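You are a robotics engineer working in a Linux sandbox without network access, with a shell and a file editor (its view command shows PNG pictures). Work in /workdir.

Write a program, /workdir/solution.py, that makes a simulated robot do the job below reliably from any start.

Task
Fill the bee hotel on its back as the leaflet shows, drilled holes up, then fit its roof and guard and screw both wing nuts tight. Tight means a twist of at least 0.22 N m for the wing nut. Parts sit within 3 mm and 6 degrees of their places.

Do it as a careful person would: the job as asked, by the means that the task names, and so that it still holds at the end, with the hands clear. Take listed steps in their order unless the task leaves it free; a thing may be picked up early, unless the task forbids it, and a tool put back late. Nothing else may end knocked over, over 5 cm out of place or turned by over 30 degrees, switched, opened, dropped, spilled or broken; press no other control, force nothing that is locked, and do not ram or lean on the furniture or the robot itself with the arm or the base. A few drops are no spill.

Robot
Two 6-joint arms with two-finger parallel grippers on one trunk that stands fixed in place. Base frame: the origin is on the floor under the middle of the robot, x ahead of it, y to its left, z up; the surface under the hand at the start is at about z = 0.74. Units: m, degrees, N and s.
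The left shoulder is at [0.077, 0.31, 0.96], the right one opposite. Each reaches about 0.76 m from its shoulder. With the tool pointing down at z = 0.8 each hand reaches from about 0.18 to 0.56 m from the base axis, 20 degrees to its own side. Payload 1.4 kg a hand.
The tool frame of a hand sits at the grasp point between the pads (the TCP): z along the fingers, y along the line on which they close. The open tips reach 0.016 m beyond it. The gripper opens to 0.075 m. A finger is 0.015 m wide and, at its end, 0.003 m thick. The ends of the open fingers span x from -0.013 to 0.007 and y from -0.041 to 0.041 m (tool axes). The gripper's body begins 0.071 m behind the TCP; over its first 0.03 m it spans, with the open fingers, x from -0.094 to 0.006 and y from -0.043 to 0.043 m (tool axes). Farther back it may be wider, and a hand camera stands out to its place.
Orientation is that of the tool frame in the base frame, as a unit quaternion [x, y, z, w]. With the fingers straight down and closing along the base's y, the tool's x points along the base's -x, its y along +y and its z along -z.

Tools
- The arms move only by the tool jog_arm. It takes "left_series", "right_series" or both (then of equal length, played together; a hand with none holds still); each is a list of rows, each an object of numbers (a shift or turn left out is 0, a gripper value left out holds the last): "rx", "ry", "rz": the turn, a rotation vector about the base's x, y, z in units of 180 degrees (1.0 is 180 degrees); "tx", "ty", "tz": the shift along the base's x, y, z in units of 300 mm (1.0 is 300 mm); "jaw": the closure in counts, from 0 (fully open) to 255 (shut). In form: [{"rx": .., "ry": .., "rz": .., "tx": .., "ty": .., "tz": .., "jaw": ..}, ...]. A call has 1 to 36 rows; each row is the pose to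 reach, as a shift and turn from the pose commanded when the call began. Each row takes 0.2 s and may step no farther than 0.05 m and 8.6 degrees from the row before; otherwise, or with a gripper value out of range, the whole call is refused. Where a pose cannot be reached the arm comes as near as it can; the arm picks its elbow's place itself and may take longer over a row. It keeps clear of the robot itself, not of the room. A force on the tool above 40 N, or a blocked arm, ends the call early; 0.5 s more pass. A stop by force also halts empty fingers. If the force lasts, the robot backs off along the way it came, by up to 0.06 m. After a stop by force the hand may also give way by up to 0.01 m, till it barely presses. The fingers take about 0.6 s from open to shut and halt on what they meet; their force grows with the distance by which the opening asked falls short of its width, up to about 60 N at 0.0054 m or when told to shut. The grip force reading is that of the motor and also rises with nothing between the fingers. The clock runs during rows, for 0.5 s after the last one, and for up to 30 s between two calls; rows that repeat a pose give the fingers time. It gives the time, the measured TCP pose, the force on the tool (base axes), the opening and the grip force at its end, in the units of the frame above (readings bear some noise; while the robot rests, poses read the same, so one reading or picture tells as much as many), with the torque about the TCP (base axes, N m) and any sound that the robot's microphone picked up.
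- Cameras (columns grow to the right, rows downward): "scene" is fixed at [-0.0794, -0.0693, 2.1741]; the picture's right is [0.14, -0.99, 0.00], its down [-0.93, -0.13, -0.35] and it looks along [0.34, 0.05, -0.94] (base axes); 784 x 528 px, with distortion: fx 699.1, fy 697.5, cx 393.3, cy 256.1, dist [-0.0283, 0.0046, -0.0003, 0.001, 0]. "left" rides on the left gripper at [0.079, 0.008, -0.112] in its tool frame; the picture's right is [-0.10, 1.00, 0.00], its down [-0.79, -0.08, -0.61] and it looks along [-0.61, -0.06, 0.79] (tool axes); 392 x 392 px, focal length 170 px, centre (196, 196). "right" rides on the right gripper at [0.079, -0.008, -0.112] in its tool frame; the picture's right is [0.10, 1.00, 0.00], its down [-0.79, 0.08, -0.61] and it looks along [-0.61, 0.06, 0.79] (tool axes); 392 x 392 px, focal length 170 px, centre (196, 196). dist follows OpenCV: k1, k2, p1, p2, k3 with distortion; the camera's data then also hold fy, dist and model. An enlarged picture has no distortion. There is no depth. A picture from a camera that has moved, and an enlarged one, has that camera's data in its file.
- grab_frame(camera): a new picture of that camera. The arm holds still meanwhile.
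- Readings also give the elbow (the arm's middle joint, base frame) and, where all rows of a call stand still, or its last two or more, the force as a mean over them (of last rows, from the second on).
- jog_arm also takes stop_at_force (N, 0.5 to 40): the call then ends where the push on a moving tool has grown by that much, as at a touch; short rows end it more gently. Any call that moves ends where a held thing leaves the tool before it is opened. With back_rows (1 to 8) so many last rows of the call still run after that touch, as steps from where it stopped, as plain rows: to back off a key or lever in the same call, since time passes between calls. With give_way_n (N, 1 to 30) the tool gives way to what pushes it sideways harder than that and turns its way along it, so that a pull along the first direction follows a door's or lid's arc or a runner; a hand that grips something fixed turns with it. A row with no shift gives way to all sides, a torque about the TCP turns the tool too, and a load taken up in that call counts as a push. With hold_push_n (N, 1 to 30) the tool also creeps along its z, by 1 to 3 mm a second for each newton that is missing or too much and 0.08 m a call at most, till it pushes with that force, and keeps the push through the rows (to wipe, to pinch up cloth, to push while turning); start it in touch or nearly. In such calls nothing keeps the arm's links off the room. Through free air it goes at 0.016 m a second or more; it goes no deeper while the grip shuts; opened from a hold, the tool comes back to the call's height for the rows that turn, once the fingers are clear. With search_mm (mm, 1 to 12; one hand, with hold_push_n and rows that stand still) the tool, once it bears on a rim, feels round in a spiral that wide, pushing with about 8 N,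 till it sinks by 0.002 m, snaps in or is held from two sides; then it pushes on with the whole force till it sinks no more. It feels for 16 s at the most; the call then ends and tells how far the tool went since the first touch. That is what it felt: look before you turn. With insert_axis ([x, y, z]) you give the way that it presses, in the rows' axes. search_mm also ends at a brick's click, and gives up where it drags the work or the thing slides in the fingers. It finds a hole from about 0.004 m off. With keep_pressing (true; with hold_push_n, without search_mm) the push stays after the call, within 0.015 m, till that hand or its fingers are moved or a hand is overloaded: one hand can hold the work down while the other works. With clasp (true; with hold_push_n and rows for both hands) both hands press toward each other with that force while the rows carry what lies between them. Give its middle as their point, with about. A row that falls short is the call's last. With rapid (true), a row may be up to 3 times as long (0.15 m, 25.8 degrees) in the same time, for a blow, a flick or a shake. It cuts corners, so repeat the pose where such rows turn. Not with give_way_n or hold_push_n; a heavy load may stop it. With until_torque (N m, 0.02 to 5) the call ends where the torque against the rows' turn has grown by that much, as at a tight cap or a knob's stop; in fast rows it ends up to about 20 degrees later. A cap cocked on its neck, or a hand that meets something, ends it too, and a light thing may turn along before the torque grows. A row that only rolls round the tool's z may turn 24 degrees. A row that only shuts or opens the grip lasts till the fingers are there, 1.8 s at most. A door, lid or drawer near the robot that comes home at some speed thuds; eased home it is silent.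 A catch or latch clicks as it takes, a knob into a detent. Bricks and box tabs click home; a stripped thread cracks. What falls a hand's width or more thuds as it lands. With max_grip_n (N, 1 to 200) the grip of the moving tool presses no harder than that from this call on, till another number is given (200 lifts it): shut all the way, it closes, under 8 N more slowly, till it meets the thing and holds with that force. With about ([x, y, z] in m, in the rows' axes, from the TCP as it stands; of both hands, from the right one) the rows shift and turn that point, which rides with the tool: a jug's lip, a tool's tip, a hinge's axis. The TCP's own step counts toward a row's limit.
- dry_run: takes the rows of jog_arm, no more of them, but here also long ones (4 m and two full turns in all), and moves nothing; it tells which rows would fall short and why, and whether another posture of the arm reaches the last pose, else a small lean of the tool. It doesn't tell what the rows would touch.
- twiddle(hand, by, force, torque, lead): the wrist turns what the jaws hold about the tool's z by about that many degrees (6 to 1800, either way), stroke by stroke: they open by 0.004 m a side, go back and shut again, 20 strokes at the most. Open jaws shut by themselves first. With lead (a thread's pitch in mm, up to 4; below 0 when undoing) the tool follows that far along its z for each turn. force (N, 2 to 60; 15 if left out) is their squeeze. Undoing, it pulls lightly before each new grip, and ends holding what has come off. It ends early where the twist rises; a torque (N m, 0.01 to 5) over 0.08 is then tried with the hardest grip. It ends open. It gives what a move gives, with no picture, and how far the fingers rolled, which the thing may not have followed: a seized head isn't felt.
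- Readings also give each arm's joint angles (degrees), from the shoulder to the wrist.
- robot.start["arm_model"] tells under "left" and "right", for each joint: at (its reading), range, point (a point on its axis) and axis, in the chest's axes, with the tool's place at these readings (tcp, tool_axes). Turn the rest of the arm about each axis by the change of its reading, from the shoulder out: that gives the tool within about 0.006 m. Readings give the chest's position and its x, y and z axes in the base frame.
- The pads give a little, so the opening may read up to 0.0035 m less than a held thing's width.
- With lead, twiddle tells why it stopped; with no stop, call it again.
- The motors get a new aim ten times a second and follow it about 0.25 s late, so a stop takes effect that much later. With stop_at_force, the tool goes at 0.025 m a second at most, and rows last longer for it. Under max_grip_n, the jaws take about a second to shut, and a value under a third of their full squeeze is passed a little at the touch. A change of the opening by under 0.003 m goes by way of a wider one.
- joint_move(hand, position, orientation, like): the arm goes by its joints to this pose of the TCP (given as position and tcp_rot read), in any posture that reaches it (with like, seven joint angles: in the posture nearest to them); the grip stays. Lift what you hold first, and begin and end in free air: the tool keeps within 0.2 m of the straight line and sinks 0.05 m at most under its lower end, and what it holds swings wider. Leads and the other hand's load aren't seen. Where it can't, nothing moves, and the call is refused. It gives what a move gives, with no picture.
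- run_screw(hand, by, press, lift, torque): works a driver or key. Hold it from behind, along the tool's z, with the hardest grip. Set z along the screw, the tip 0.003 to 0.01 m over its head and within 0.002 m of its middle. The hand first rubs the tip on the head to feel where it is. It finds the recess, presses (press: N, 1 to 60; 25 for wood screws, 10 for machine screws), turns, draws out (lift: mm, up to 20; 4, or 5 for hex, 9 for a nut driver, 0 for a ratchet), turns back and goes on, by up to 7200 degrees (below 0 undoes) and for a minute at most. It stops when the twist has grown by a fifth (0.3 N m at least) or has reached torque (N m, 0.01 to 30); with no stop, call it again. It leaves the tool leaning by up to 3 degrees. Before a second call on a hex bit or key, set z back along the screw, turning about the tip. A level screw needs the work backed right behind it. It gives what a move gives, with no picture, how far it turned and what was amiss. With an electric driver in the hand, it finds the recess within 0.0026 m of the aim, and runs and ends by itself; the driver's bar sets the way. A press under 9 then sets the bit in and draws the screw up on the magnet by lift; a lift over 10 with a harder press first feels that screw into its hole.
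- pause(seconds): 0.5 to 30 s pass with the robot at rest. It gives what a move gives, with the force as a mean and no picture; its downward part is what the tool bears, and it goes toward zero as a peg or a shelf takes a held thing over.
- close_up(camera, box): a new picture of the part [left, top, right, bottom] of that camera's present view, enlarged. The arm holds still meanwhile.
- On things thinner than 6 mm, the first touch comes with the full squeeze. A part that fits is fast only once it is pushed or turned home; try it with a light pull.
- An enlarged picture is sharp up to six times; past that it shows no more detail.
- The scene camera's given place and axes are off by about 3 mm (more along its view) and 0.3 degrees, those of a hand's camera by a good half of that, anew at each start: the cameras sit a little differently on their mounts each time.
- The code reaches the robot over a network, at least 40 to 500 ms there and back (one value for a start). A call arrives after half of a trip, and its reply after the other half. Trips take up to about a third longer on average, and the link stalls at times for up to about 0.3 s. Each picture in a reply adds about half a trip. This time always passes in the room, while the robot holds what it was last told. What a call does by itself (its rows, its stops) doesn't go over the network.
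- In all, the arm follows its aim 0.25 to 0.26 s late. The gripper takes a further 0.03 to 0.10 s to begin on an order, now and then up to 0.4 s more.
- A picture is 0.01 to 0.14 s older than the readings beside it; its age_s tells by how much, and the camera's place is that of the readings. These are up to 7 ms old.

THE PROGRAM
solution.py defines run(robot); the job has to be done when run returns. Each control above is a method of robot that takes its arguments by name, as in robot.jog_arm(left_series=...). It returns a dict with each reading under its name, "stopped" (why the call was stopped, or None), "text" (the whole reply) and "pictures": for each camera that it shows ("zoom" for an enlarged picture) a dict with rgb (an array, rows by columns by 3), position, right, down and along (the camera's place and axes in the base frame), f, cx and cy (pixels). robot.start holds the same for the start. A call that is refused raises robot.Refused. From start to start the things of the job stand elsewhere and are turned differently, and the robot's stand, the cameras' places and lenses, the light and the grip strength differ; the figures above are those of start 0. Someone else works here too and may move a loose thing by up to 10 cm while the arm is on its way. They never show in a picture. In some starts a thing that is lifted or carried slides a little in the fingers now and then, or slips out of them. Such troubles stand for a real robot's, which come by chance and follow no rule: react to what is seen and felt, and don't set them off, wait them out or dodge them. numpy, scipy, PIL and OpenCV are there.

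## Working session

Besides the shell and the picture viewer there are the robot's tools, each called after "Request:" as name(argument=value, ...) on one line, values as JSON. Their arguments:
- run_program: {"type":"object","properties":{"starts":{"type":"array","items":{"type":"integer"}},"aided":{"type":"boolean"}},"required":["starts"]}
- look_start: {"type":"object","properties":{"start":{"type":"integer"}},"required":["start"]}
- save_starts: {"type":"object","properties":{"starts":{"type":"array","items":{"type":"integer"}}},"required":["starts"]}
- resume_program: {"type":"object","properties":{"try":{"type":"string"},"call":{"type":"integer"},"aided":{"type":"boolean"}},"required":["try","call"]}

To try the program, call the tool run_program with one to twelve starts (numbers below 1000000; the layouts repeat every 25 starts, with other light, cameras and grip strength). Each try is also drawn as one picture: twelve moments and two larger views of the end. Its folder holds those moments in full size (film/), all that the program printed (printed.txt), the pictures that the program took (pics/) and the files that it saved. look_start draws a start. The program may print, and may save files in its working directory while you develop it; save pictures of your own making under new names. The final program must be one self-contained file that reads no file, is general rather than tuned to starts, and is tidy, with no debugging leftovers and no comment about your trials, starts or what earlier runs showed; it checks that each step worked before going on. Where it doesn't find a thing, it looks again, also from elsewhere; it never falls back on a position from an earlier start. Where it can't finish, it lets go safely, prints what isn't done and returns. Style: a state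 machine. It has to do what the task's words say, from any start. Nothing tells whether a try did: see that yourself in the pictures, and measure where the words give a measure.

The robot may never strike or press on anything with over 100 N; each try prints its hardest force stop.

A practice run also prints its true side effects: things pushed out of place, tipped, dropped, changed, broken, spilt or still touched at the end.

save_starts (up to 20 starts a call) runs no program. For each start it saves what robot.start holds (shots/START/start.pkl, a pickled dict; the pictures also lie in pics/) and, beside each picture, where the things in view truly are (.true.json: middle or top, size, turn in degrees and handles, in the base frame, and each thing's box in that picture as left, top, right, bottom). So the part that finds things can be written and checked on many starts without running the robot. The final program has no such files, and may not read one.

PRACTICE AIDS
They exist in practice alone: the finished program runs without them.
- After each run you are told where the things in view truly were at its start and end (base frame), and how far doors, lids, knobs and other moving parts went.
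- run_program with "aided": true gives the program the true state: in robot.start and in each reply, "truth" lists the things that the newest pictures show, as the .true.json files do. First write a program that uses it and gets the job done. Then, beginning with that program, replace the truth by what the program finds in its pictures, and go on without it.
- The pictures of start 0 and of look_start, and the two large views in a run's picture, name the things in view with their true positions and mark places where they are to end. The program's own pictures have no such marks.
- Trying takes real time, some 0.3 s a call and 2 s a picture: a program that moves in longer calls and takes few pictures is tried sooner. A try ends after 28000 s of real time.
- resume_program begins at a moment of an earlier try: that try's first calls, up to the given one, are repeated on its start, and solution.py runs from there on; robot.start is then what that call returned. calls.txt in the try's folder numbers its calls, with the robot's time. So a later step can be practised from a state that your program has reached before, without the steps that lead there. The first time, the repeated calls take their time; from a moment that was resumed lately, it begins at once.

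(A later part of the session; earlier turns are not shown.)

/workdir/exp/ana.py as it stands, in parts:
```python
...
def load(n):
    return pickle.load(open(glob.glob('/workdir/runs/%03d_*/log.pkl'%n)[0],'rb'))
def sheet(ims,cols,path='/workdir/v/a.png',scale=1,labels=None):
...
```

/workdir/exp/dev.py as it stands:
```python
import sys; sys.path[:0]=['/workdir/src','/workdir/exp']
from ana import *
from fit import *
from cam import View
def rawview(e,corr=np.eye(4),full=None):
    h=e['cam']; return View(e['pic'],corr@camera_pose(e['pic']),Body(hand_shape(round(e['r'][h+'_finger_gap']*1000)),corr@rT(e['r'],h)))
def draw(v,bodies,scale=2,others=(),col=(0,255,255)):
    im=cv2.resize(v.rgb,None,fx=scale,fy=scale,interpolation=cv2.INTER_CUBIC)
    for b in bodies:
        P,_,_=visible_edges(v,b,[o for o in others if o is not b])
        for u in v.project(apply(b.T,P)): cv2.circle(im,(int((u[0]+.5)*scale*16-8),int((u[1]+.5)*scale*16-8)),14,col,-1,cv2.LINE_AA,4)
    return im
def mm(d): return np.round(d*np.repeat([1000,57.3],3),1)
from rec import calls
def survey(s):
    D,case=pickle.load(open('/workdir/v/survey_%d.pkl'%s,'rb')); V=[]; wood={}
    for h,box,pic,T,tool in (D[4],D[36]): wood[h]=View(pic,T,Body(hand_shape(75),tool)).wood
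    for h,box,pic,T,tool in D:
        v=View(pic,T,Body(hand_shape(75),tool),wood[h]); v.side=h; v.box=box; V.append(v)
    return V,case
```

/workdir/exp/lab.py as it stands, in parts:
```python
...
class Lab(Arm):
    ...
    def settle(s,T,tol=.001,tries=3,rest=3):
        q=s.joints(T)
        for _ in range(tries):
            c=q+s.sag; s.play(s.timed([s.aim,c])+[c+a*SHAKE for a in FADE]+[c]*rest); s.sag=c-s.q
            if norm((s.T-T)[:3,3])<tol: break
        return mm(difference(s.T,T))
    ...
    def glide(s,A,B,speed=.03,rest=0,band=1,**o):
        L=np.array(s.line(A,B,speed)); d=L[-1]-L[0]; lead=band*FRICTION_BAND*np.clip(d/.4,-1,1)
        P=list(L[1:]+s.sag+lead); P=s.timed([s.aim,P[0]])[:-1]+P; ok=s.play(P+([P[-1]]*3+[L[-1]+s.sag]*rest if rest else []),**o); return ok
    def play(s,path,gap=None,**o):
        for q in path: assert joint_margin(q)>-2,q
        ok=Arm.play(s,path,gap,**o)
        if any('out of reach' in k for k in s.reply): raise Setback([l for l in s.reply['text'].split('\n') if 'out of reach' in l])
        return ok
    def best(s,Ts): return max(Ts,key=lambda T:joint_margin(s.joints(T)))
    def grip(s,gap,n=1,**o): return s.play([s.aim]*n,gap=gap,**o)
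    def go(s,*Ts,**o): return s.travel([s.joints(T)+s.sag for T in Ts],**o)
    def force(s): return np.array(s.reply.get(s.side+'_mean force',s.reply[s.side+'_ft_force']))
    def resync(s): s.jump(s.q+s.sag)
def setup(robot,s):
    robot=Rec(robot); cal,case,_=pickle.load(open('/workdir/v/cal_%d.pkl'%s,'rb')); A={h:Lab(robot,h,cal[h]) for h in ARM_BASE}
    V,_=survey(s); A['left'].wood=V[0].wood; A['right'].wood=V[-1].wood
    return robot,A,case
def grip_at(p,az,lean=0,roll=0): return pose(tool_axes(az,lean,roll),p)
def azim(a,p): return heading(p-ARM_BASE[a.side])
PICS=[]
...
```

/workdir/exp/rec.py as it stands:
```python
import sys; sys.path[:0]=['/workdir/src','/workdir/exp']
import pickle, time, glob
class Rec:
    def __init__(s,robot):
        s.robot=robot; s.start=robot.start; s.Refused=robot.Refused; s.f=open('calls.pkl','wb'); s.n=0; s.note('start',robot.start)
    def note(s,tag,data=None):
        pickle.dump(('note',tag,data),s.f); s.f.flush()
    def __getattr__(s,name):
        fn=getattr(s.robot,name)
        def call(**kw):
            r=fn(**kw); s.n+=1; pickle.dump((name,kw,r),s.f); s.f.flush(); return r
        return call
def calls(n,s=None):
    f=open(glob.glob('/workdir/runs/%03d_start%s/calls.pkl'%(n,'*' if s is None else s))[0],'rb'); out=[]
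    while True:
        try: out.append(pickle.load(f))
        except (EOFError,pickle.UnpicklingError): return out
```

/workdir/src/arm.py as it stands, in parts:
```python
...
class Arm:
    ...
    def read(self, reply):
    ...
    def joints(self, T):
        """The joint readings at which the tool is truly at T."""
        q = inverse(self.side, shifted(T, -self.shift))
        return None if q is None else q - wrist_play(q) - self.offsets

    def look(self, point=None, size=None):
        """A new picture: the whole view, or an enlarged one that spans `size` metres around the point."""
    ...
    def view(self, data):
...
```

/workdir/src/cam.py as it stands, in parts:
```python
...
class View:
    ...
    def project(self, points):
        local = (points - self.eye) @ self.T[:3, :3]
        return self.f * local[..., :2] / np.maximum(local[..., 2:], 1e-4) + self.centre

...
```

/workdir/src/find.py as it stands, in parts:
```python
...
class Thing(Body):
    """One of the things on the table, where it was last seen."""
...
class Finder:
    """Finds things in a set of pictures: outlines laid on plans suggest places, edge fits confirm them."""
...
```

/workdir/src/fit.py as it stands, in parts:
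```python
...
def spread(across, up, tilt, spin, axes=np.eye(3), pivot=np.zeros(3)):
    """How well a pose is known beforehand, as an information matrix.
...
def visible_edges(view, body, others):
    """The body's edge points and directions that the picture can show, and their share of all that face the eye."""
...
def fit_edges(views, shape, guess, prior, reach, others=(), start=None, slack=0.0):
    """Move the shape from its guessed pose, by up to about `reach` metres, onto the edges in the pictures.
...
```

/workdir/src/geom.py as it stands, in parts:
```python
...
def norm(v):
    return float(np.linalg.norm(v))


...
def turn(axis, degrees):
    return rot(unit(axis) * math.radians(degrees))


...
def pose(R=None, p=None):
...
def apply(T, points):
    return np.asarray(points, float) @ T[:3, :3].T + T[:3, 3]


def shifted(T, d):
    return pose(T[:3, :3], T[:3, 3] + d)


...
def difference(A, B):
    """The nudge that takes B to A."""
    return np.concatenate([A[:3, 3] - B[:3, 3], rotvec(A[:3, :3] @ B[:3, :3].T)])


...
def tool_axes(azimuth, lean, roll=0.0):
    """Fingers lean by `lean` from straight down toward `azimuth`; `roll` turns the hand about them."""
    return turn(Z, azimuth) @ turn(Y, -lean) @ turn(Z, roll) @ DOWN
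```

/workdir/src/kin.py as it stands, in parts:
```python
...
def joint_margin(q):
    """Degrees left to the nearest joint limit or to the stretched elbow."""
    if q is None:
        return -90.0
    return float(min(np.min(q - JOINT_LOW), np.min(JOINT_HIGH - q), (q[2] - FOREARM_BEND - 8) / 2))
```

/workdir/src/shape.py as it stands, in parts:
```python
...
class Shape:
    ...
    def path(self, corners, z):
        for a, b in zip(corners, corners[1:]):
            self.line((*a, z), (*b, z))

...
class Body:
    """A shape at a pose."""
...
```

```bash
cd /workdir
cat >> exp/lab.py <<'E'
from find import *
KINDS={k.name:k for k in (CASE,BENCH,BOARD,LEAFLET,LONG_DIVIDER,SHORT_DIVIDER,CANE,TUBE,BLOCK,LOG,ROOF,GUARD,NUT)}
def found(s): return [Thing(KINDS[n],T,q) for n,T,q in pickle.load(open('/workdir/v/found_%d.pkl'%s,'rb'))]
def show(v,bodies,name=None,cols=3):
    PICS.append(draw(v,bodies,.9,bodies)); sheet(PICS[-9:],cols,'/workdir/v/a.png')
def pick(a,th,G,gap,force=30,h=.05,size=.2,lift=.1):
    up=shifted(G,h*Z); a.go(shifted(G,(h+.05)*Z),gap=gap,rest=0); a.settle(up,.002,2)
    v=a.look(th.middle,size); f=fit_edges([v],th.shape,th.T,spread(.005,.001,1,5),.005); show(v,[f]); print('refit',mm(difference(f.T,th.T)),'%.2f'%f.quality)
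    G=f.T@inv(th.T)@G; a.glide(up,G,.05,rest=1); T0=a.T
    a.grip(0,max_grip_n=force); print('at grip',mm(difference(T0,G)),'gap',a.gap,mm(difference(a.T,G)))
    held=inv(a.T)@f.T; a.glide(G,shifted(G,lift*Z),.08); return held
def look_held(a,shape,held,case,point,size,others=(),loose=1):
    v=a.look(point,size); G=a.T@held
    c=fit_edges([v],CASE.shape,case,spread(.003,.002,.5,1),.003,[Body(shape,G)]+list(others))
    f=fit_edges([v],shape,G,spread((.002*loose,.002),.0015*loose,(1,2*loose),1*loose,a.T[:3,:3],a.T[:3,3]-G[:3,3]),.003*loose,[c])
    show(v,[c,f]); return f,c
E
cat > solution.py <<'E'
import sys; sys.path[:0]=['/workdir/src','/workdir/exp']
from lab import *
def run(robot):
    robot,A,case=setup(robot,7); a=A['right']; a.resync(); W=found(7)
    th=[t for t in W if t.kind is GUARD][0]; print([(np.round(t.T[:3,3]*1000),t.T[2,2]) for t in W if t.kind is NUT])
    opts=[(th.T@pose(tool_axes(az,0),vec(0,0,.0085+.016)),pose(turn(Z,f))) for az in (0,180) for f in (0,180)]
    G,F=max(opts,key=lambda o:min(joint_margin(a.joints(o[0])),joint_margin(a.joints(case@pose(None,.1*Z)@o[1]@inv(th.T)@o[0]))))
    a.go(grip_at(vec(.33,-.4,.98),0,25,0),rest=0)
    held0=held=pick(a,th,G,.03,size=.3,lift=.115)
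    goal=lambda z:case@pose(None,vec(0,0,STUD_TOP+z))@F
    a.go(shifted(goal(.03)@inv(held),0*Z),rest=0)
    for k in range(2):
        print('settle',a.settle(goal(.01)@inv(held),.0007,2))
        f,c=look_held(a,GUARD.shape,held0,case,goal(0)[:3,3]+.02*a.T[:3,0],.27); held=inv(a.T)@f.T; case=c.T
        print('rel',mm(difference(inv(case)@f.T,F)),'%.2f %.2f'%(f.quality,c.quality),mm(difference(held,held0)))
    T0=a.T
    for z in (-.008,-.026):
        T1=goal(z)@inv(held); a.glide(T0,T1,.015,rest=1); T0=T1
        f,c=look_held(a,GUARD.shape,held,case,goal(0)[:3,3]+.02*a.T[:3,0],.27)
        print(z,'rel',mm(difference(inv(c.T)@f.T,F)),'arm',mm(difference(inv(case)@a.T@held,F)),a.force())
    pickle.dump((held,case,a.sag,a.aim,F),open('/workdir/v/state.pkl','wb'))
E
```

```text
(no output)
```

Request:
resume_program(try="015_start7", call=114)

```text
start 7: the program ran to its end; ended at 206 s after 19 calls; force stops 0; side effects: hotel guard is still touched; picture: runs/019_start7/film.png
truly, at the start (base frame, m): hotel case middle [0.367, -0.019, 0.787], turned -91.0 degrees; long divider middle [0.555, 0.29, 0.777], turned -90.0 degrees; short divider middle [0.5, 0.29, 0.777], turned -90.0 degrees; bamboo cane middle [0.352, 0.181, 0.777], turned 74.0 degrees; bamboo cane middle [0.451, 0.29, 0.777], turned 155.0 degrees; bamboo cane middle [0.468, 0.429, 0.748], turned -179.0 degrees; bamboo cane middle [0.582, 0.203, 0.777], turned 94.0 degrees; bamboo cane middle [0.372, 0.439, 0.769], turned -159.0 degrees; bamboo cane middle [0.553, -0.107, 0.769], turned -127.0 degrees; nesting tube middle [0.371, 0.482, 0.769], turned -19.0 degrees; nesting tube middle [0.25, 0.018, 0.769], turned 111.0 degrees; nesting tube middle [0.566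, 0.041, 0.751], turned -5.0 degrees; nesting tube middle [0.679, 0.282, 0.769], turned -114.0 degrees; drilled block middle [0.649, 0.389, 0.769], turned -161.0 degrees; drilled block middle [0.463, 0.122, 0.777], turned 85.0 degrees; birch log middle [0.411, 0.372, 0.777], turned -158.0 degrees
truly, at the end (base frame, m): hotel case middle [0.367, -0.019, 0.787], turned -91.0 degrees; long divider middle [0.555, 0.29, 0.777], turned -90.0 degrees; short divider middle [0.5, 0.29, 0.777], turned -90.0 degrees; bamboo cane middle [0.352, 0.181, 0.777], turned 74.0 degrees; bamboo cane middle [0.451, 0.29, 0.777], turned 155.0 degrees; bamboo cane middle [0.468, 0.429, 0.748], turned -179.0 degrees; bamboo cane middle [0.582, 0.203, 0.777], turned 94.0 degrees; bamboo cane middle [0.372, 0.439, 0.769], turned -159.0 degrees; bamboo cane middle [0.553, -0.107, 0.769], turned -127.0 degrees; nesting tube middle [0.371, 0.482, 0.769], turned -19.0 degrees; nesting tube middle [0.25, 0.018, 0.769], turned 111.0 degrees; nesting tube middle [0.566, 0.041, 0.751], turned -5.0 degrees; nesting tube middle [0.679, 0.282, 0.769], turned -114.0 degrees; drilled block middle [0.649, 0.389, 0.769], turned -161.0 degrees; drilled block middle [0.463, 0.122, 0.777], turned 85.0 degrees; birch log middle [0.411, 0.372, 0.777], turned -158.0 degrees
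[(array([ 445., -495.,  747.]), np.float64(0.9999997971226077)), (array([ 247., -394.,  750.]), np.float64(-0.2923041529717981))]
refit [ 0.1  1.4  1.2  0.4  0.4 -0. ] 0.89
at grip [-1.  -0.6  0.1 -0.3  0.1 -0.1] gap 0.0115 [-1.2 -0.5 -0.6 -0.2  0.  -0. ]
settle [-1.9 -0.2 -1.5 -0.1  0.4 -0.1]
rel [  1.1  -2.2 101.9  -1.5  -0.1  -0.4] 0.87 0.75 [ 0.6  0.4 -0.4 -1.  -0.2 -0.1]
settle [-0.5 -0.5  0.1  0.1  0.  -0.1]
rel [ -0.1  -1.6 104.3   0.3  -0.3   0.1] 0.87 0.74 [ 0.6  0.4 -0.6 -0.7 -0.  -0.1]
-0.008 rel [-0.6  0.1 87.  -0.5  0.1  0.1] arm [-0.7 -0.3 87.6  0.1 -0.1  0.1] [ 0.   2.4 -0.2]
-0.026 rel [-1.2 -0.2 72.  -0.7  0.1 -0.1] arm [-0.4 -0.4 73.   0.1 -0.1 -0. ] [-1.5 -1.4 -1.3]
```

View /workdir/v/a.png

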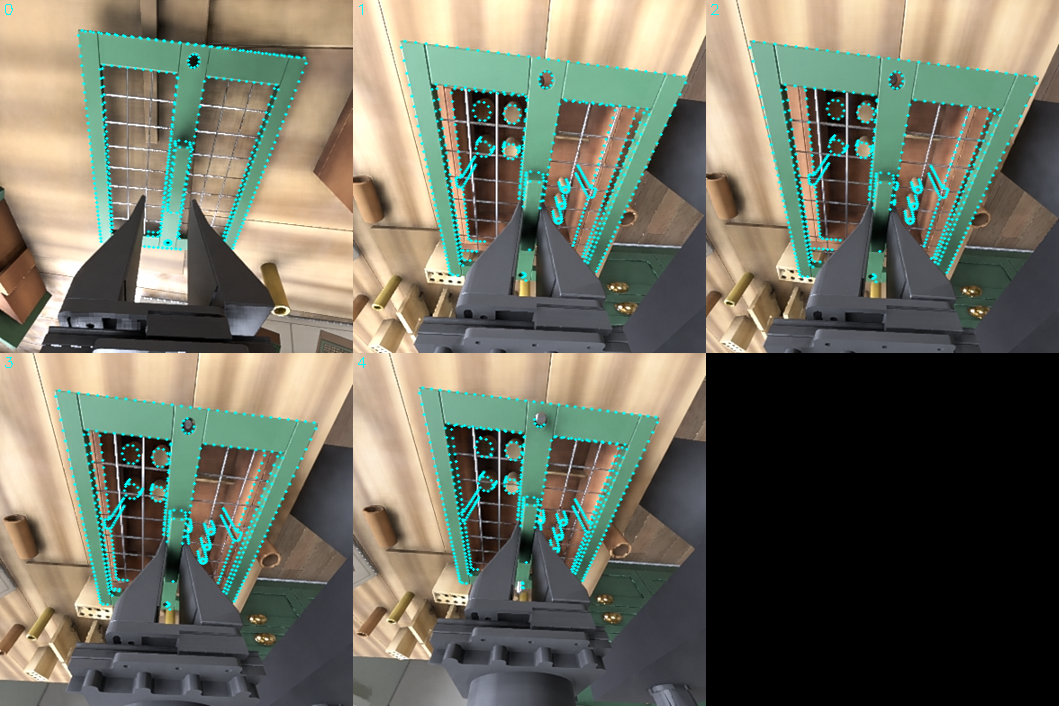

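```bash
cd /workdir; tail -1 runs/019_start7/calls.txt; cat > solution.py <<'E'
import sys; sys.path[:0]=['/workdir/src','/workdir/exp']
from lab import *
def run(robot):
    robot,A,case=setup(robot,7); a=A['right']; W=found(7)
    held,case,a.sag,a.aim,F=pickle.load(open('/workdir/v/state.pkl','rb'))
    a.grip(.03); T=a.T; a.glide(T,shifted(T,.06*Z),.08)
    guard=Body(GUARD.shape,case@pose(None,RIM*Z))
    th=[t for t in W if t.kind is NUT][0]
    G=a.best([th.T@pose(tool_axes(az,0),vec(0,0,.003+.016)) for az in (0,180)])
    held0=held=pick(a,th,G,.035,size=.09,lift=.115,h=.035)
    stud=min((apply(case,vec(k*STUD_X,0,STUD_TOP)) for k in (-1,1)),key=lambda p:p[1]); sx=apply(inv(case),stud)
    R=tool_axes(azim(a,stud),0,0)
    goal=lambda z:pose(R@held[:3,:3],apply(case,sx+z*Z))
    a.go(goal(.03)@inv(held),rest=0)
    for k in range(2):
        print('settle',a.settle(goal(.008)@inv(held),.0007,2))
        v=a.look(stud,.22); c=fit_edges([v],GUARD.shape,case@pose(None,RIM*Z),spread(.003,.002,.5,1),.003); show(v,[c])
        print('guard',mm(difference(c.T,case@pose(None,RIM*Z))),c.quality)
        f,c2=look_held(a,NUT.shape,held0,c.T@pose(None,-RIM*Z),stud+.005*Z,.07,[guard]); held=inv(a.T)@f.T; case=c.T@pose(None,-RIM*Z)
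        print('rel',(apply(inv(case),f.T[:3,3])-sx)*1000,'%.2f'%(f.quality),mm(difference(held,held0)))
    T0=a.T
    for z in (-.002,-.015):
        T1=goal(z)@inv(held); a.glide(T0,T1,.015,rest=1); T0=T1
        f,c=look_held(a,NUT.shape,held,case,stud,.07,[guard])
        print(z,'rel',(apply(inv(case),f.T[:3,3])-sx)*1000,'arm',(apply(inv(case),(a.T@held)[:3,3])-sx)*1000,a.force())
    pickle.dump((held,case,a.sag,a.aim,sx),open('/workdir/v/state2.pkl','wb'))
    r=robot.twiddle(hand='right',by=720,force=15,torque=.3,lead=1.0); a.read(r); print('\n'.join(l for l in r['text'].split('\n') if not l.startswith(('left','chest'))))
    print((apply(inv(case),(a.T@held)[:3,3])-sx)*1000); show(a.look(stud,.07),[])
E
```

```text
133 206.1 s close_up
```

Request:
resume_program(try="019_start7", call=133)

```text
start 7: the program ran to its end; ended at 254 s after 24 calls; force stops 0; side effects: none; picture: runs/020_start7/film.png
truly, at the start (base frame, m): hotel case middle [0.367, -0.019, 0.787], turned -91.0 degrees; long divider middle [0.555, 0.29, 0.777], turned -90.0 degrees; short divider middle [0.5, 0.29, 0.777], turned -90.0 degrees; bamboo cane middle [0.352, 0.181, 0.777], turned 74.0 degrees; bamboo cane middle [0.451, 0.29, 0.777], turned 155.0 degrees; bamboo cane middle [0.468, 0.429, 0.748], turned -179.0 degrees; bamboo cane middle [0.582, 0.203, 0.777], turned 94.0 degrees; bamboo cane middle [0.372, 0.439, 0.769], turned -159.0 degrees; bamboo cane middle [0.553, -0.107, 0.769], turned -127.0 degrees; nesting tube middle [0.371, 0.482, 0.769], turned -19.0 degrees; nesting tube middle [0.25, 0.018, 0.769], turned 111.0 degrees; nesting tube middle [0.566, 0.041, 0.751], turned -5.0 degrees; nesting tube middle [0.679, 0.282, 0.769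], turned -114.0 degrees; drilled block middle [0.649, 0.389, 0.769], turned -161.0 degrees; drilled block middle [0.463, 0.122, 0.777], turned 85.0 degrees; birch log middle [0.411, 0.372, 0.777], turned -158.0 degrees
truly, at the end (base frame, m): hotel case middle [0.367, -0.019, 0.787], turned -91.0 degrees; long divider middle [0.555, 0.29, 0.777], turned -90.0 degrees; short divider middle [0.5, 0.29, 0.777], turned -90.0 degrees; bamboo cane middle [0.352, 0.181, 0.777], turned 74.0 degrees; bamboo cane middle [0.451, 0.29, 0.777], turned 155.0 degrees; bamboo cane middle [0.468, 0.429, 0.748], turned -179.0 degrees; bamboo cane middle [0.582, 0.203, 0.777], turned 94.0 degrees; bamboo cane middle [0.372, 0.439, 0.769], turned -159.0 degrees; bamboo cane middle [0.553, -0.107, 0.769], turned -127.0 degrees; nesting tube middle [0.371, 0.482, 0.769], turned -19.0 degrees; nesting tube middle [0.25, 0.018, 0.769], turned 111.0 degrees; nesting tube middle [0.566, 0.041, 0.751], turned -5.0 degrees; nesting tube middle [0.679, 0.282, 0.769], turned -114.0 degrees; drilled block middle [0.649, 0.389, 0.769], turned -161.0 degrees; drilled block middle [0.463, 0.122, 0.777], turned 85.0 degrees; birch log middle [0.411, 0.372, 0.777], turned -158.0 degrees
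refit [-3.2  1.6 -0.2  0.5  0.9  3.9] 0.31
at grip [ 5.5 -0.8 17.5 -0.2 -1.6  0.1] gap 0.0 [11.3 -2.9 17.  -0.5 -2.8  0.2]
settle [-0.1  0.5 -0.3 -0.  -0.   0.1]
guard [-2.5  1.7 -0.1 -0.1  0.3  0.2] 0.8632487724305425
rel [1.2 2.9 8.4] 0.26 [-0.9 -0.8 -0.8  0.1 -0.3 -0.1]
settle [ 0.5 -0.6 -0.8  0.1 -0.1 -0. ]
guard [ 1.2 -1.1 -0.2  0.1  0.2 -0.2] 0.863769391484254
rel [-0.6 -1.1  5.8] 0.19 [-0.5 -0.8  0.9 -0.4 -0.2  0.5]
-0.002 rel [-0.1 -2.  -1. ] arm [-0.4 -1.3 -1.8] [-1.2 -0.3 -0.5]
-0.015 rel [  1.7  -2.9 -13.9] arm [  0.4  -2.4 -14. ] [-0.3 -0.4  1.1]
clock: 253.9
right_position: [0.3637, -0.0972, 0.8585]
right_tcp_rot: [-0.282, 0.959, 0.0, 0.026]
right_ft_force: [-1.0, -0.9, -1.1]
right_mean force: [-0.93, -0.57, -0.31]
right_wrist_torque: [-0.03, 0.01, 0.01]
right_finger_gap: 0.0
right_grasp_force: 35.3
right_joint angles: [34.0, 31.7, 0.0, 91.4, 53.9, 90.9, 1.2]
right_elbow: [0.1913, -0.2099, 1.1843]
fingers rolled: 0.0
strokes: 0
stopped: the jaws are shut, and hold nothing
[  0.3  -2.  -14.4]
```

View /workdir/v/a.png

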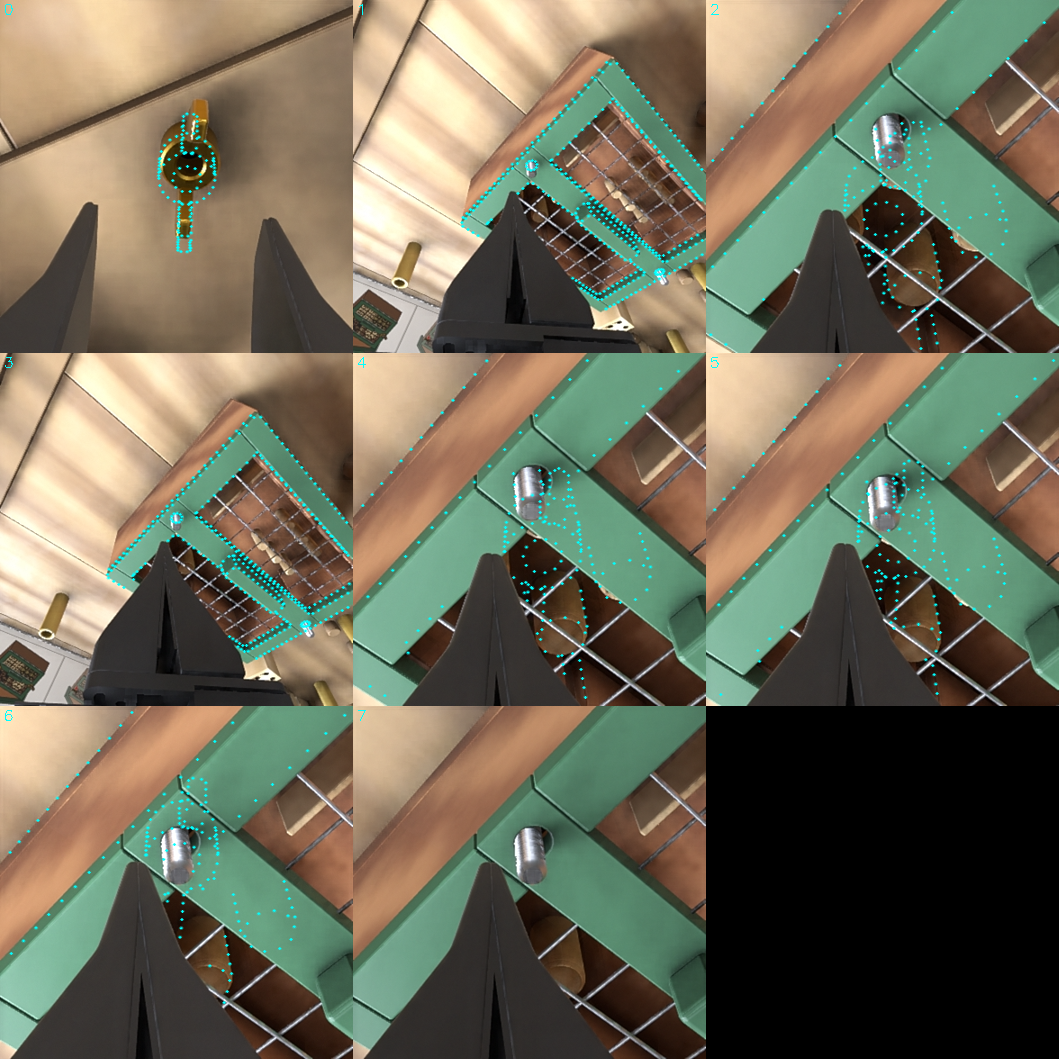

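```bash
cd /workdir/exp; python3 - <<'E'
from dev import *
for n,kw,r in calls(20):
    if n=='jog_arm': print(len(kw['right_series']),r['stopped'],r['right_position'],r['right_ft_force'],r['right_joint angles'],r['right_finger_gap'])
E
```

```text
1 None [0.3571, -0.0073, 0.8385] [-0.1, 0.4, 1.1] [49.0, 40.8, 0.0, 81.4, 53.4, 91.6, -38.8] 0.0294
5 None [0.358, -0.0064, 0.8992] [-1.0, -1.8, -0.7] [49.0, 37.7, 0.0, 72.6, 65.2, 91.7, -38.8] 0.0294
14 None [0.4451, -0.4996, 0.859] [0.3, -0.4, -0.2] [-21.2, 37.1, 0.0, 83.2, 55.8, 91.0, -82.2] 0.0353
15 None [0.4466, -0.4972, 0.8076] [-0.8, 0.2, 0.3] [-20.9, 41.9, 0.0, 87.7, 47.0, 91.0, -81.7] 0.0353
13 None [0.4468, -0.4966, 0.805] [-0.7, 0.3, 0.0] [-20.8, 42.2, 0.0, 87.7, 46.7, 90.9, -81.6] 0.0353
8 None [0.4478, -0.4975, 0.7879] [-2.6, 0.2, 7.5] [-21.0, 43.2, 0.0, 90.2, 42.7, 90.4, -85.7] 0.0352
1 None [0.4537, -0.4998, 0.7877] [-1.0, -0.2, 5.7] [-21.1, 43.4, 0.0, 90.0, 41.4, 90.2, -85.9] 0.0
9 None [0.4426, -0.4933, 0.8852] [-0.5, 0.7, -0.5] [-20.7, 35.3, 0.0, 80.1, 62.3, 90.6, -85.6] 0.0
11 None [0.3639, -0.0992, 0.9021] [0.0, -0.4, -0.5] [33.7, 29.1, 0.0, 85.2, 62.8, 90.8, 0.7] 0.0
14 None [0.3666, -0.0987, 0.8801] [-0.6, -0.4, 0.1] [33.6, 30.4, 0.0, 88.4, 58.0, 90.9, 0.7] 0.0
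13 None [0.3679, -0.0988, 0.8798] [0.0, 0.2, -0.5] [33.5, 30.6, 0.0, 88.0, 58.1, 90.9, 0.8] 0.0
13 None [0.3647, -0.0964, 0.8807] [0.1, 0.1, -0.2] [34.0, 30.1, 0.0, 88.5, 58.0, 90.9, 1.3] 0.0
13 None [0.3643, -0.0965, 0.8788] [-0.5, -1.5, 0.4] [34.0, 30.2, 0.0, 88.9, 57.5, 90.9, 1.2] 0.0
7 None [0.3638, -0.0969, 0.8711] [-1.2, -0.3, -0.5] [34.0, 30.9, 0.0, 89.7, 56.4, 90.9, 1.2] 0.0
9 None [0.3637, -0.0974, 0.8585] [-0.3, -0.4, 1.1] [34.0, 31.7, 0.0, 91.4, 53.9, 90.9, 1.2] 0.0
```

```bash
cd /workdir; cat >> src/fit.py <<'E'


def sweep(view, body, others, reach):
    """The body's pose after the level shift, within reach, that lays its edges best on the picture's."""
    points, tangents, _ = visible_edges(view, body, others)
    if len(points) < 8:
        return body.T
    world = apply(body.T, points)
    uv, normals, pull = view.across(world, tangents @ body.T[:3, :3].T)
    step = max(reach / 12, 1.2 / np.median(np.linalg.norm(pull, axis=1)))
    steps = np.arange(-int(reach / step), int(reach / step) + 1) * step
    shifts = np.array([(x, y, 0) for x in steps for y in steps])
    grid = view.project(world + shifts[:, None]).astype(np.float32)
    soft = cv2.GaussianBlur(view.tone, (0, 0), 0.5 * step * np.median(np.linalg.norm(pull, axis=1)))
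    dx, dy = (cv2.remap(cv2.Sobel(soft, cv2.CV_32F, *order, scale=0.25), grid, None, cv2.INTER_LINEAR)
              for order in ((1, 0), (0, 1)))
    across = ((dx * normals[:, :1] + dy * normals[:, 1:]) ** 2).sum(2)
    total = (dx * dx + dy * dy).sum(2)
    score = ((2 * across - total) / (total + 0.03 ** 2)).mean(1) - 0.03 * (shifts ** 2).sum(1) / reach ** 2
    return shifted(body.T, shifts[np.argmax(score)])
E
python3 - <<'E'
s=open('exp/lab.py').read()
s=s.replace("f=fit_edges([v],th.shape,th.T,spread(.005,.001,1,5),.005);","f=fit_edges([v],th.shape,th.T,spread(.005,.001,1,5),.002,start=sweep(v,th,[],.01));")
open('exp/lab.py','w').write(s)
s=open('solution.py').read()
s=s.replace("G=a.best([th.T@pose(tool_axes(az,0),vec(0,0,.003+.016)) for az in (0,180)])","G=max([th.T@pose(tool_axes(az,0),vec(0,0,.003+.016)) for az in (0,180)],key=lambda T:T[0,0]+T[1,0]); print(a.joints(G))")
open('solution.py','w').write(s)
E
```

```text
(no output)
```

Request:
resume_program(try="019_start7", call=133)

```text
start 7: the program ran to its end; ended at 339 s after 24 calls; force stops 0; side effects: none; picture: runs/021_start7/film.png
truly, at the start (base frame, m): hotel case middle [0.367, -0.019, 0.787], turned -91.0 degrees; long divider middle [0.555, 0.29, 0.777], turned -90.0 degrees; short divider middle [0.5, 0.29, 0.777], turned -90.0 degrees; bamboo cane middle [0.352, 0.181, 0.777], turned 74.0 degrees; bamboo cane middle [0.451, 0.29, 0.777], turned 155.0 degrees; bamboo cane middle [0.468, 0.429, 0.748], turned -179.0 degrees; bamboo cane middle [0.582, 0.203, 0.777], turned 94.0 degrees; bamboo cane middle [0.372, 0.439, 0.769], turned -159.0 degrees; bamboo cane middle [0.553, -0.107, 0.769], turned -127.0 degrees; nesting tube middle [0.371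, 0.482, 0.769], turned -19.0 degrees; nesting tube middle [0.25, 0.018, 0.769], turned 111.0 degrees; nesting tube middle [0.566, 0.041, 0.751], turned -5.0 degrees; nesting tube middle [0.679, 0.282, 0.769], turned -114.0 degrees; drilled block middle [0.649, 0.389, 0.769], turned -161.0 degrees; drilled block middle [0.463, 0.122, 0.777], turned 85.0 degrees; birch log middle [0.411, 0.372, 0.777], turned -158.0 degrees
truly, at the end (base frame, m): hotel case middle [0.368, -0.02, 0.787], turned -91.0 degrees; long divider middle [0.555, 0.29, 0.777], turned -90.0 degrees; short divider middle [0.5, 0.29, 0.777], turned -90.0 degrees; bamboo cane middle [0.352, 0.181, 0.777], turned 74.0 degrees; bamboo cane middle [0.451, 0.29, 0.777], turned 155.0 degrees; bamboo cane middle [0.468, 0.429, 0.748], turned -179.0 degrees; bamboo cane middle [0.582, 0.203, 0.777], turned 94.0 degrees; bamboo cane middle [0.372, 0.439, 0.769], turned -159.0 degrees; bamboo cane middle [0.553, -0.107, 0.769], turned -127.0 degrees; nesting tube middle [0.371, 0.482, 0.769], turned -19.0 degrees; nesting tube middle [0.25, 0.018, 0.769], turned 111.0 degrees; nesting tube middle [0.566, 0.041, 0.751], turned -5.0 degrees; nesting tube middle [0.679, 0.282, 0.769], turned -114.0 degrees; drilled block middle [0.649, 0.389, 0.769], turned -161.0 degrees; drilled block middle [0.463, 0.122, 0.777], turned 85.0 degrees; birch log middle [0.411, 0.372, 0.777], turned -158.0 degrees
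[-32.9  45.8  90.2  40.8  90.9  86.3]
refit [-2.4 -0.8 -0.  -0.4 -0.  -0.3] 0.65
at grip [-0.2  1.5  0.6  0.1  0.2  0.1] gap 0.0139 [-0.4  0.4  0.6  0.1  0.1  0. ]
settle [ 0.5  0.3  0.9  0.1 -0.1  0.1]
guard [-1.3  0.5 -0.5 -0.1  0.5 -0. ] 0.8671717346998656
rel [-0.8  1.1  7.9] 0.53 [-0.4  0.9  1.2  0.2 -0.3 -0. ]
settle [ 1.2  0.3  1.  -0.  -0.1  0. ]
guard [-0.8  0.6  0.3  0.1  0.1  0.2] 0.8522300263331196
rel [0.7 1.3 9.7] 0.63 [ 0.1  0.6  0.1  0.6 -0.7  0.4]
-0.002 rel [ 0.4  0.3 -2.1] arm [ 0.6 -0.1 -1.7] [ 1.5  0.6 -0.9]
-0.015 rel [ 0.4  0.3 -9.5] arm [  0.1   0.6 -10.2] [3.3 1.8 2.2]
clock: 339.0
right_position: [0.3585, -0.0901, 0.8412]
right_tcp_rot: [0.697, 0.717, 0.012, 0.001]
right_ft_force: [-1.6, -0.6, 0.2]
right_mean force: [-1.55, -0.36, 1.73]
right_wrist_torque: [0.03, 0.05, 0.03]
right_finger_gap: 0.0751
right_grasp_force: 0.1
right_joint angles: [28.9, 21.7, 0.0, 111.7, 45.3, 89.7, 117.2]
right_elbow: [0.1632, -0.246, 1.2045]
fingers rolled: 104.0
strokes: 4
[ -0.7  -0.7 -17.1]
```

View /workdir/v/a.png

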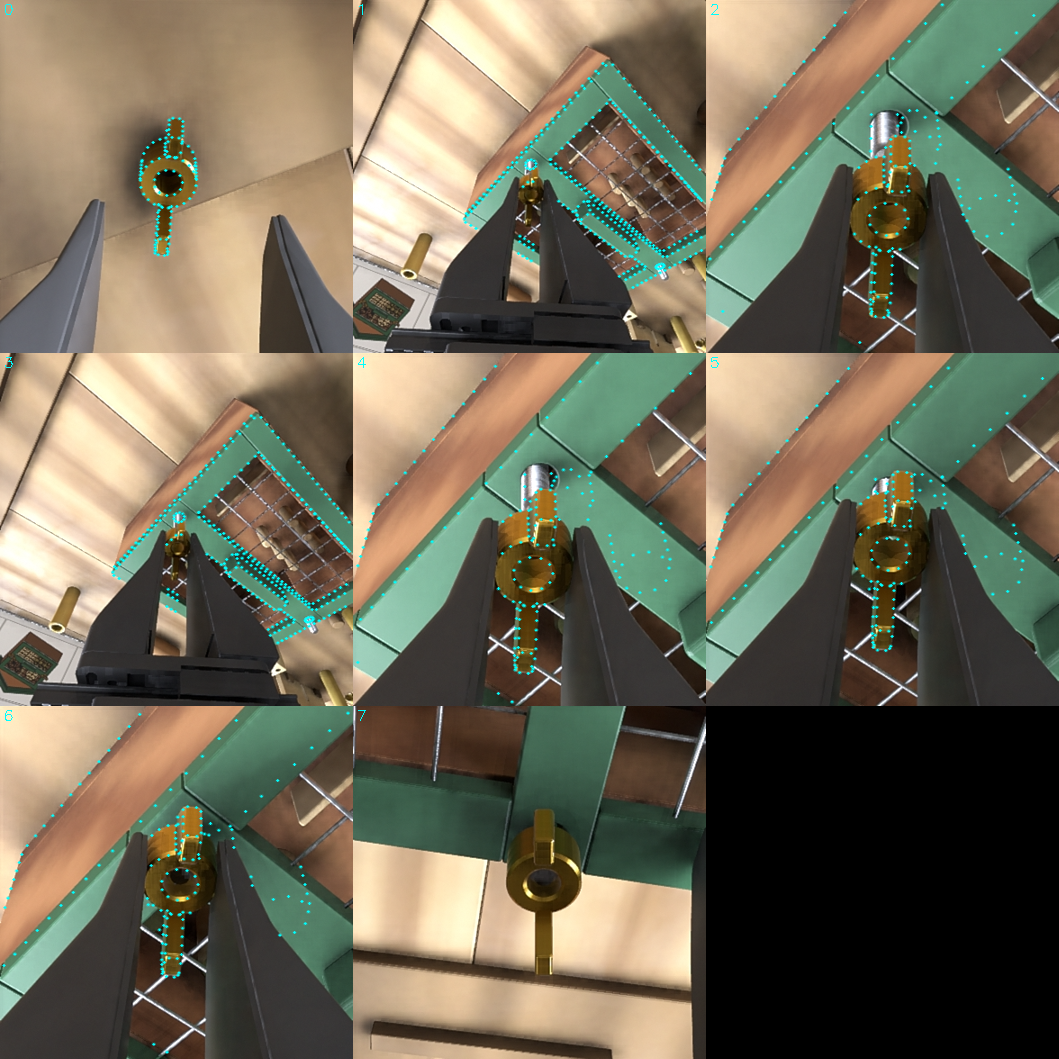

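```bash
cd /workdir; tail -4 runs/021_start7/calls.txt; cat > solution.py <<'E'
import sys; sys.path[:0]=['/workdir/src','/workdir/exp']
from lab import *
def run(robot):
    robot,A,case=setup(robot,7); a=A['right']
    held,case,a.sag,a.aim,sx=pickle.load(open('/workdir/v/state2.pkl','rb'))
    stud=apply(case,sx); az=azim(a,stud); guard=Body(GUARD.shape,case@pose(None,RIM*Z))
    z=(a.T@held)[2,3]-stud[2]
    at=lambda roll,z:pose(tool_axes(az,0,-roll)@held[:3,:3],stud+z*Z)@inv(held)
    def roll(r0,r1,z,step,**o):
        n=int(abs(r1-r0)/step+.99); L=np.array([a.joints(at(r,z)) for r in np.linspace(r0,r1,n+1)]); 
        P=L[1:]+a.sag+FRICTION_BAND*np.clip(np.diff(L,axis=0)/.2,-1,1); return a.play(list(P),**o)
    def report(k):
        print(k,'t %.1f'%a.reply['clock'],a.reply['stopped'],'q6 %.1f lag %.1f'%(a.q[5],a.aim[5]-a.q[5]),a.reply['right_wrist_torque'],a.force(),(apply(inv(case),(a.T@held)[:3,3])-sx)*1000,a.gap)
    roll(0,90,z-.003,8,until_torque=.15); report('first')
    for k in range(12):
        a.grip(.046); roll(90,-90,z+.001,20,rapid=True); a.play([a.aim]*2)
        v=a.look(stud,.07); G=a.T@held; f=fit_edges([v],NUT.shape,pose(G[:3,:3],stud+z*Z),spread(.001,.004,1,8),.002)
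        if k%2==0: show(v,[f])
        print('   nut',(f.T[:3,3]-stud)*1000,'%.2f'%f.quality,mm(difference(f.T,G))[5])
        a.grip(0,max_grip_n=20); ok=roll(-90,90,z-.003,8,until_torque=.15); report(k); z-=.0005
        if not ok: break
    print(a.reply['text'])
    pickle.dump((held,case,a.sag,a.aim,sx),open('/workdir/v/state3.pkl','wb'))
E
```

```text
154 256.1 s jog_arm
155 256.4 s close_up
156 339.0 s twiddle
157 339.2 s close_up
```

Request:
resume_program(try="021_start7", call=155)

```text
start 7: the program crashed; ended at 269 s after 7 calls; force stops 0; side effects: hotel nut0 is still touched; picture: runs/022_start7/film.png
truly, at the start (base frame, m): hotel case middle [0.367, -0.019, 0.787], turned -91.0 degrees; long divider middle [0.555, 0.29, 0.777], turned -90.0 degrees; short divider middle [0.5, 0.29, 0.777], turned -90.0 degrees; bamboo cane middle [0.352, 0.181, 0.777], turned 74.0 degrees; bamboo cane middle [0.451, 0.29, 0.777], turned 155.0 degrees; bamboo cane middle [0.468, 0.429, 0.748], turned -179.0 degrees; bamboo cane middle [0.582, 0.203, 0.777], turned 94.0 degrees; bamboo cane middle [0.372, 0.439, 0.769], turned -159.0 degrees; bamboo cane middle [0.553, -0.107, 0.769], turned -127.0 degrees; nesting tube middle [0.371, 0.482, 0.769], turned -19.0 degrees; nesting tube middle [0.25, 0.018, 0.769], turned 111.0 degrees; nesting tube middle [0.566, 0.041, 0.751], turned -5.0 degrees; nesting tube middle [0.679, 0.282, 0.769], turned -114.0 degrees; drilled block middle [0.649, 0.389, 0.769], turned -161.0 degrees; drilled block middle [0.463, 0.122, 0.777], turned 85.0 degrees; birch log middle [0.411, 0.372, 0.777], turned -158.0 degrees
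truly, at the end (base frame, m): hotel case middle [0.367, -0.02, 0.787], turned -92.0 degrees; long divider middle [0.555, 0.29, 0.777], turned -90.0 degrees; short divider middle [0.5, 0.29, 0.777], turned -90.0 degrees; bamboo cane middle [0.352, 0.181, 0.777], turned 74.0 degrees; bamboo cane middle [0.451, 0.29, 0.777], turned 155.0 degrees; bamboo cane middle [0.468, 0.429, 0.748], turned -179.0 degrees; bamboo cane middle [0.582, 0.203, 0.777], turned 94.0 degrees; bamboo cane middle [0.372, 0.439, 0.769], turned -159.0 degrees; bamboo cane middle [0.553, -0.107, 0.769], turned -127.0 degrees; nesting tube middle [0.371, 0.482, 0.769], turned -19.0 degrees; nesting tube middle [0.25, 0.018, 0.769], turned 111.0 degrees; nesting tube middle [0.566, 0.041, 0.751], turned -5.0 degrees; nesting tube middle [0.679, 0.282, 0.769], turned -114.0 degrees; drilled block middle [0.649, 0.389, 0.769], turned -161.0 degrees; drilled block middle [0.463, 0.122, 0.777], turned 85.0 degrees; birch log middle [0.411, 0.372, 0.777], turned -158.0 degrees
first t 260.1 None q6 85.4 lag 0.5 [-0.06, -0.01, 0.11] [2.  0.9 1.9] [ -0.3   1.6 -10.4] 0.0139
   nut [ -0.5  -0.4 -11. ] 0.61 1.1
Traceback (most recent call last):
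  File "solution.py", line 20, in run
    a.grip(0,max_grip_n=20); ok=roll(-90,90,z-.003,8,until_torque=.15); report(k); z-=.0005
                                ~~~~^^^^^^^^^^^^^^^^^^^^^^^^^^^^^^^^^^
  File "solution.py", line 11, in roll
    P=L[1:]+a.sag+FRICTION_BAND*np.clip(np.diff(L,axis=0)/.2,-1,1); return a.play(list(P),**o)
                                                                           ~~~~~~^^^^^^^^^^^^^
  File "/workdir/exp/lab.py", line 24, in play
    ok=Arm.play(s,path,gap,**o)
  File "/workdir/src/arm.py", line 88, in play
    self.read(self.robot.jog_arm(**{self.side + "_series": rows}, **options))
              ~~~~~~~~~~~~~~~~~~^^^^^^^^^^^^^^^^^^^^^^^^^^^^^^^^^^^^^^^^^^^^
  File "/workdir/exp/rec.py", line 11, in call
    r=fn(**kw); s.n+=1; pickle.dump((name,kw,r),s.f); s.f.flush(); return r
Refused: row 1 steps farther than a row can; nothing moved
```

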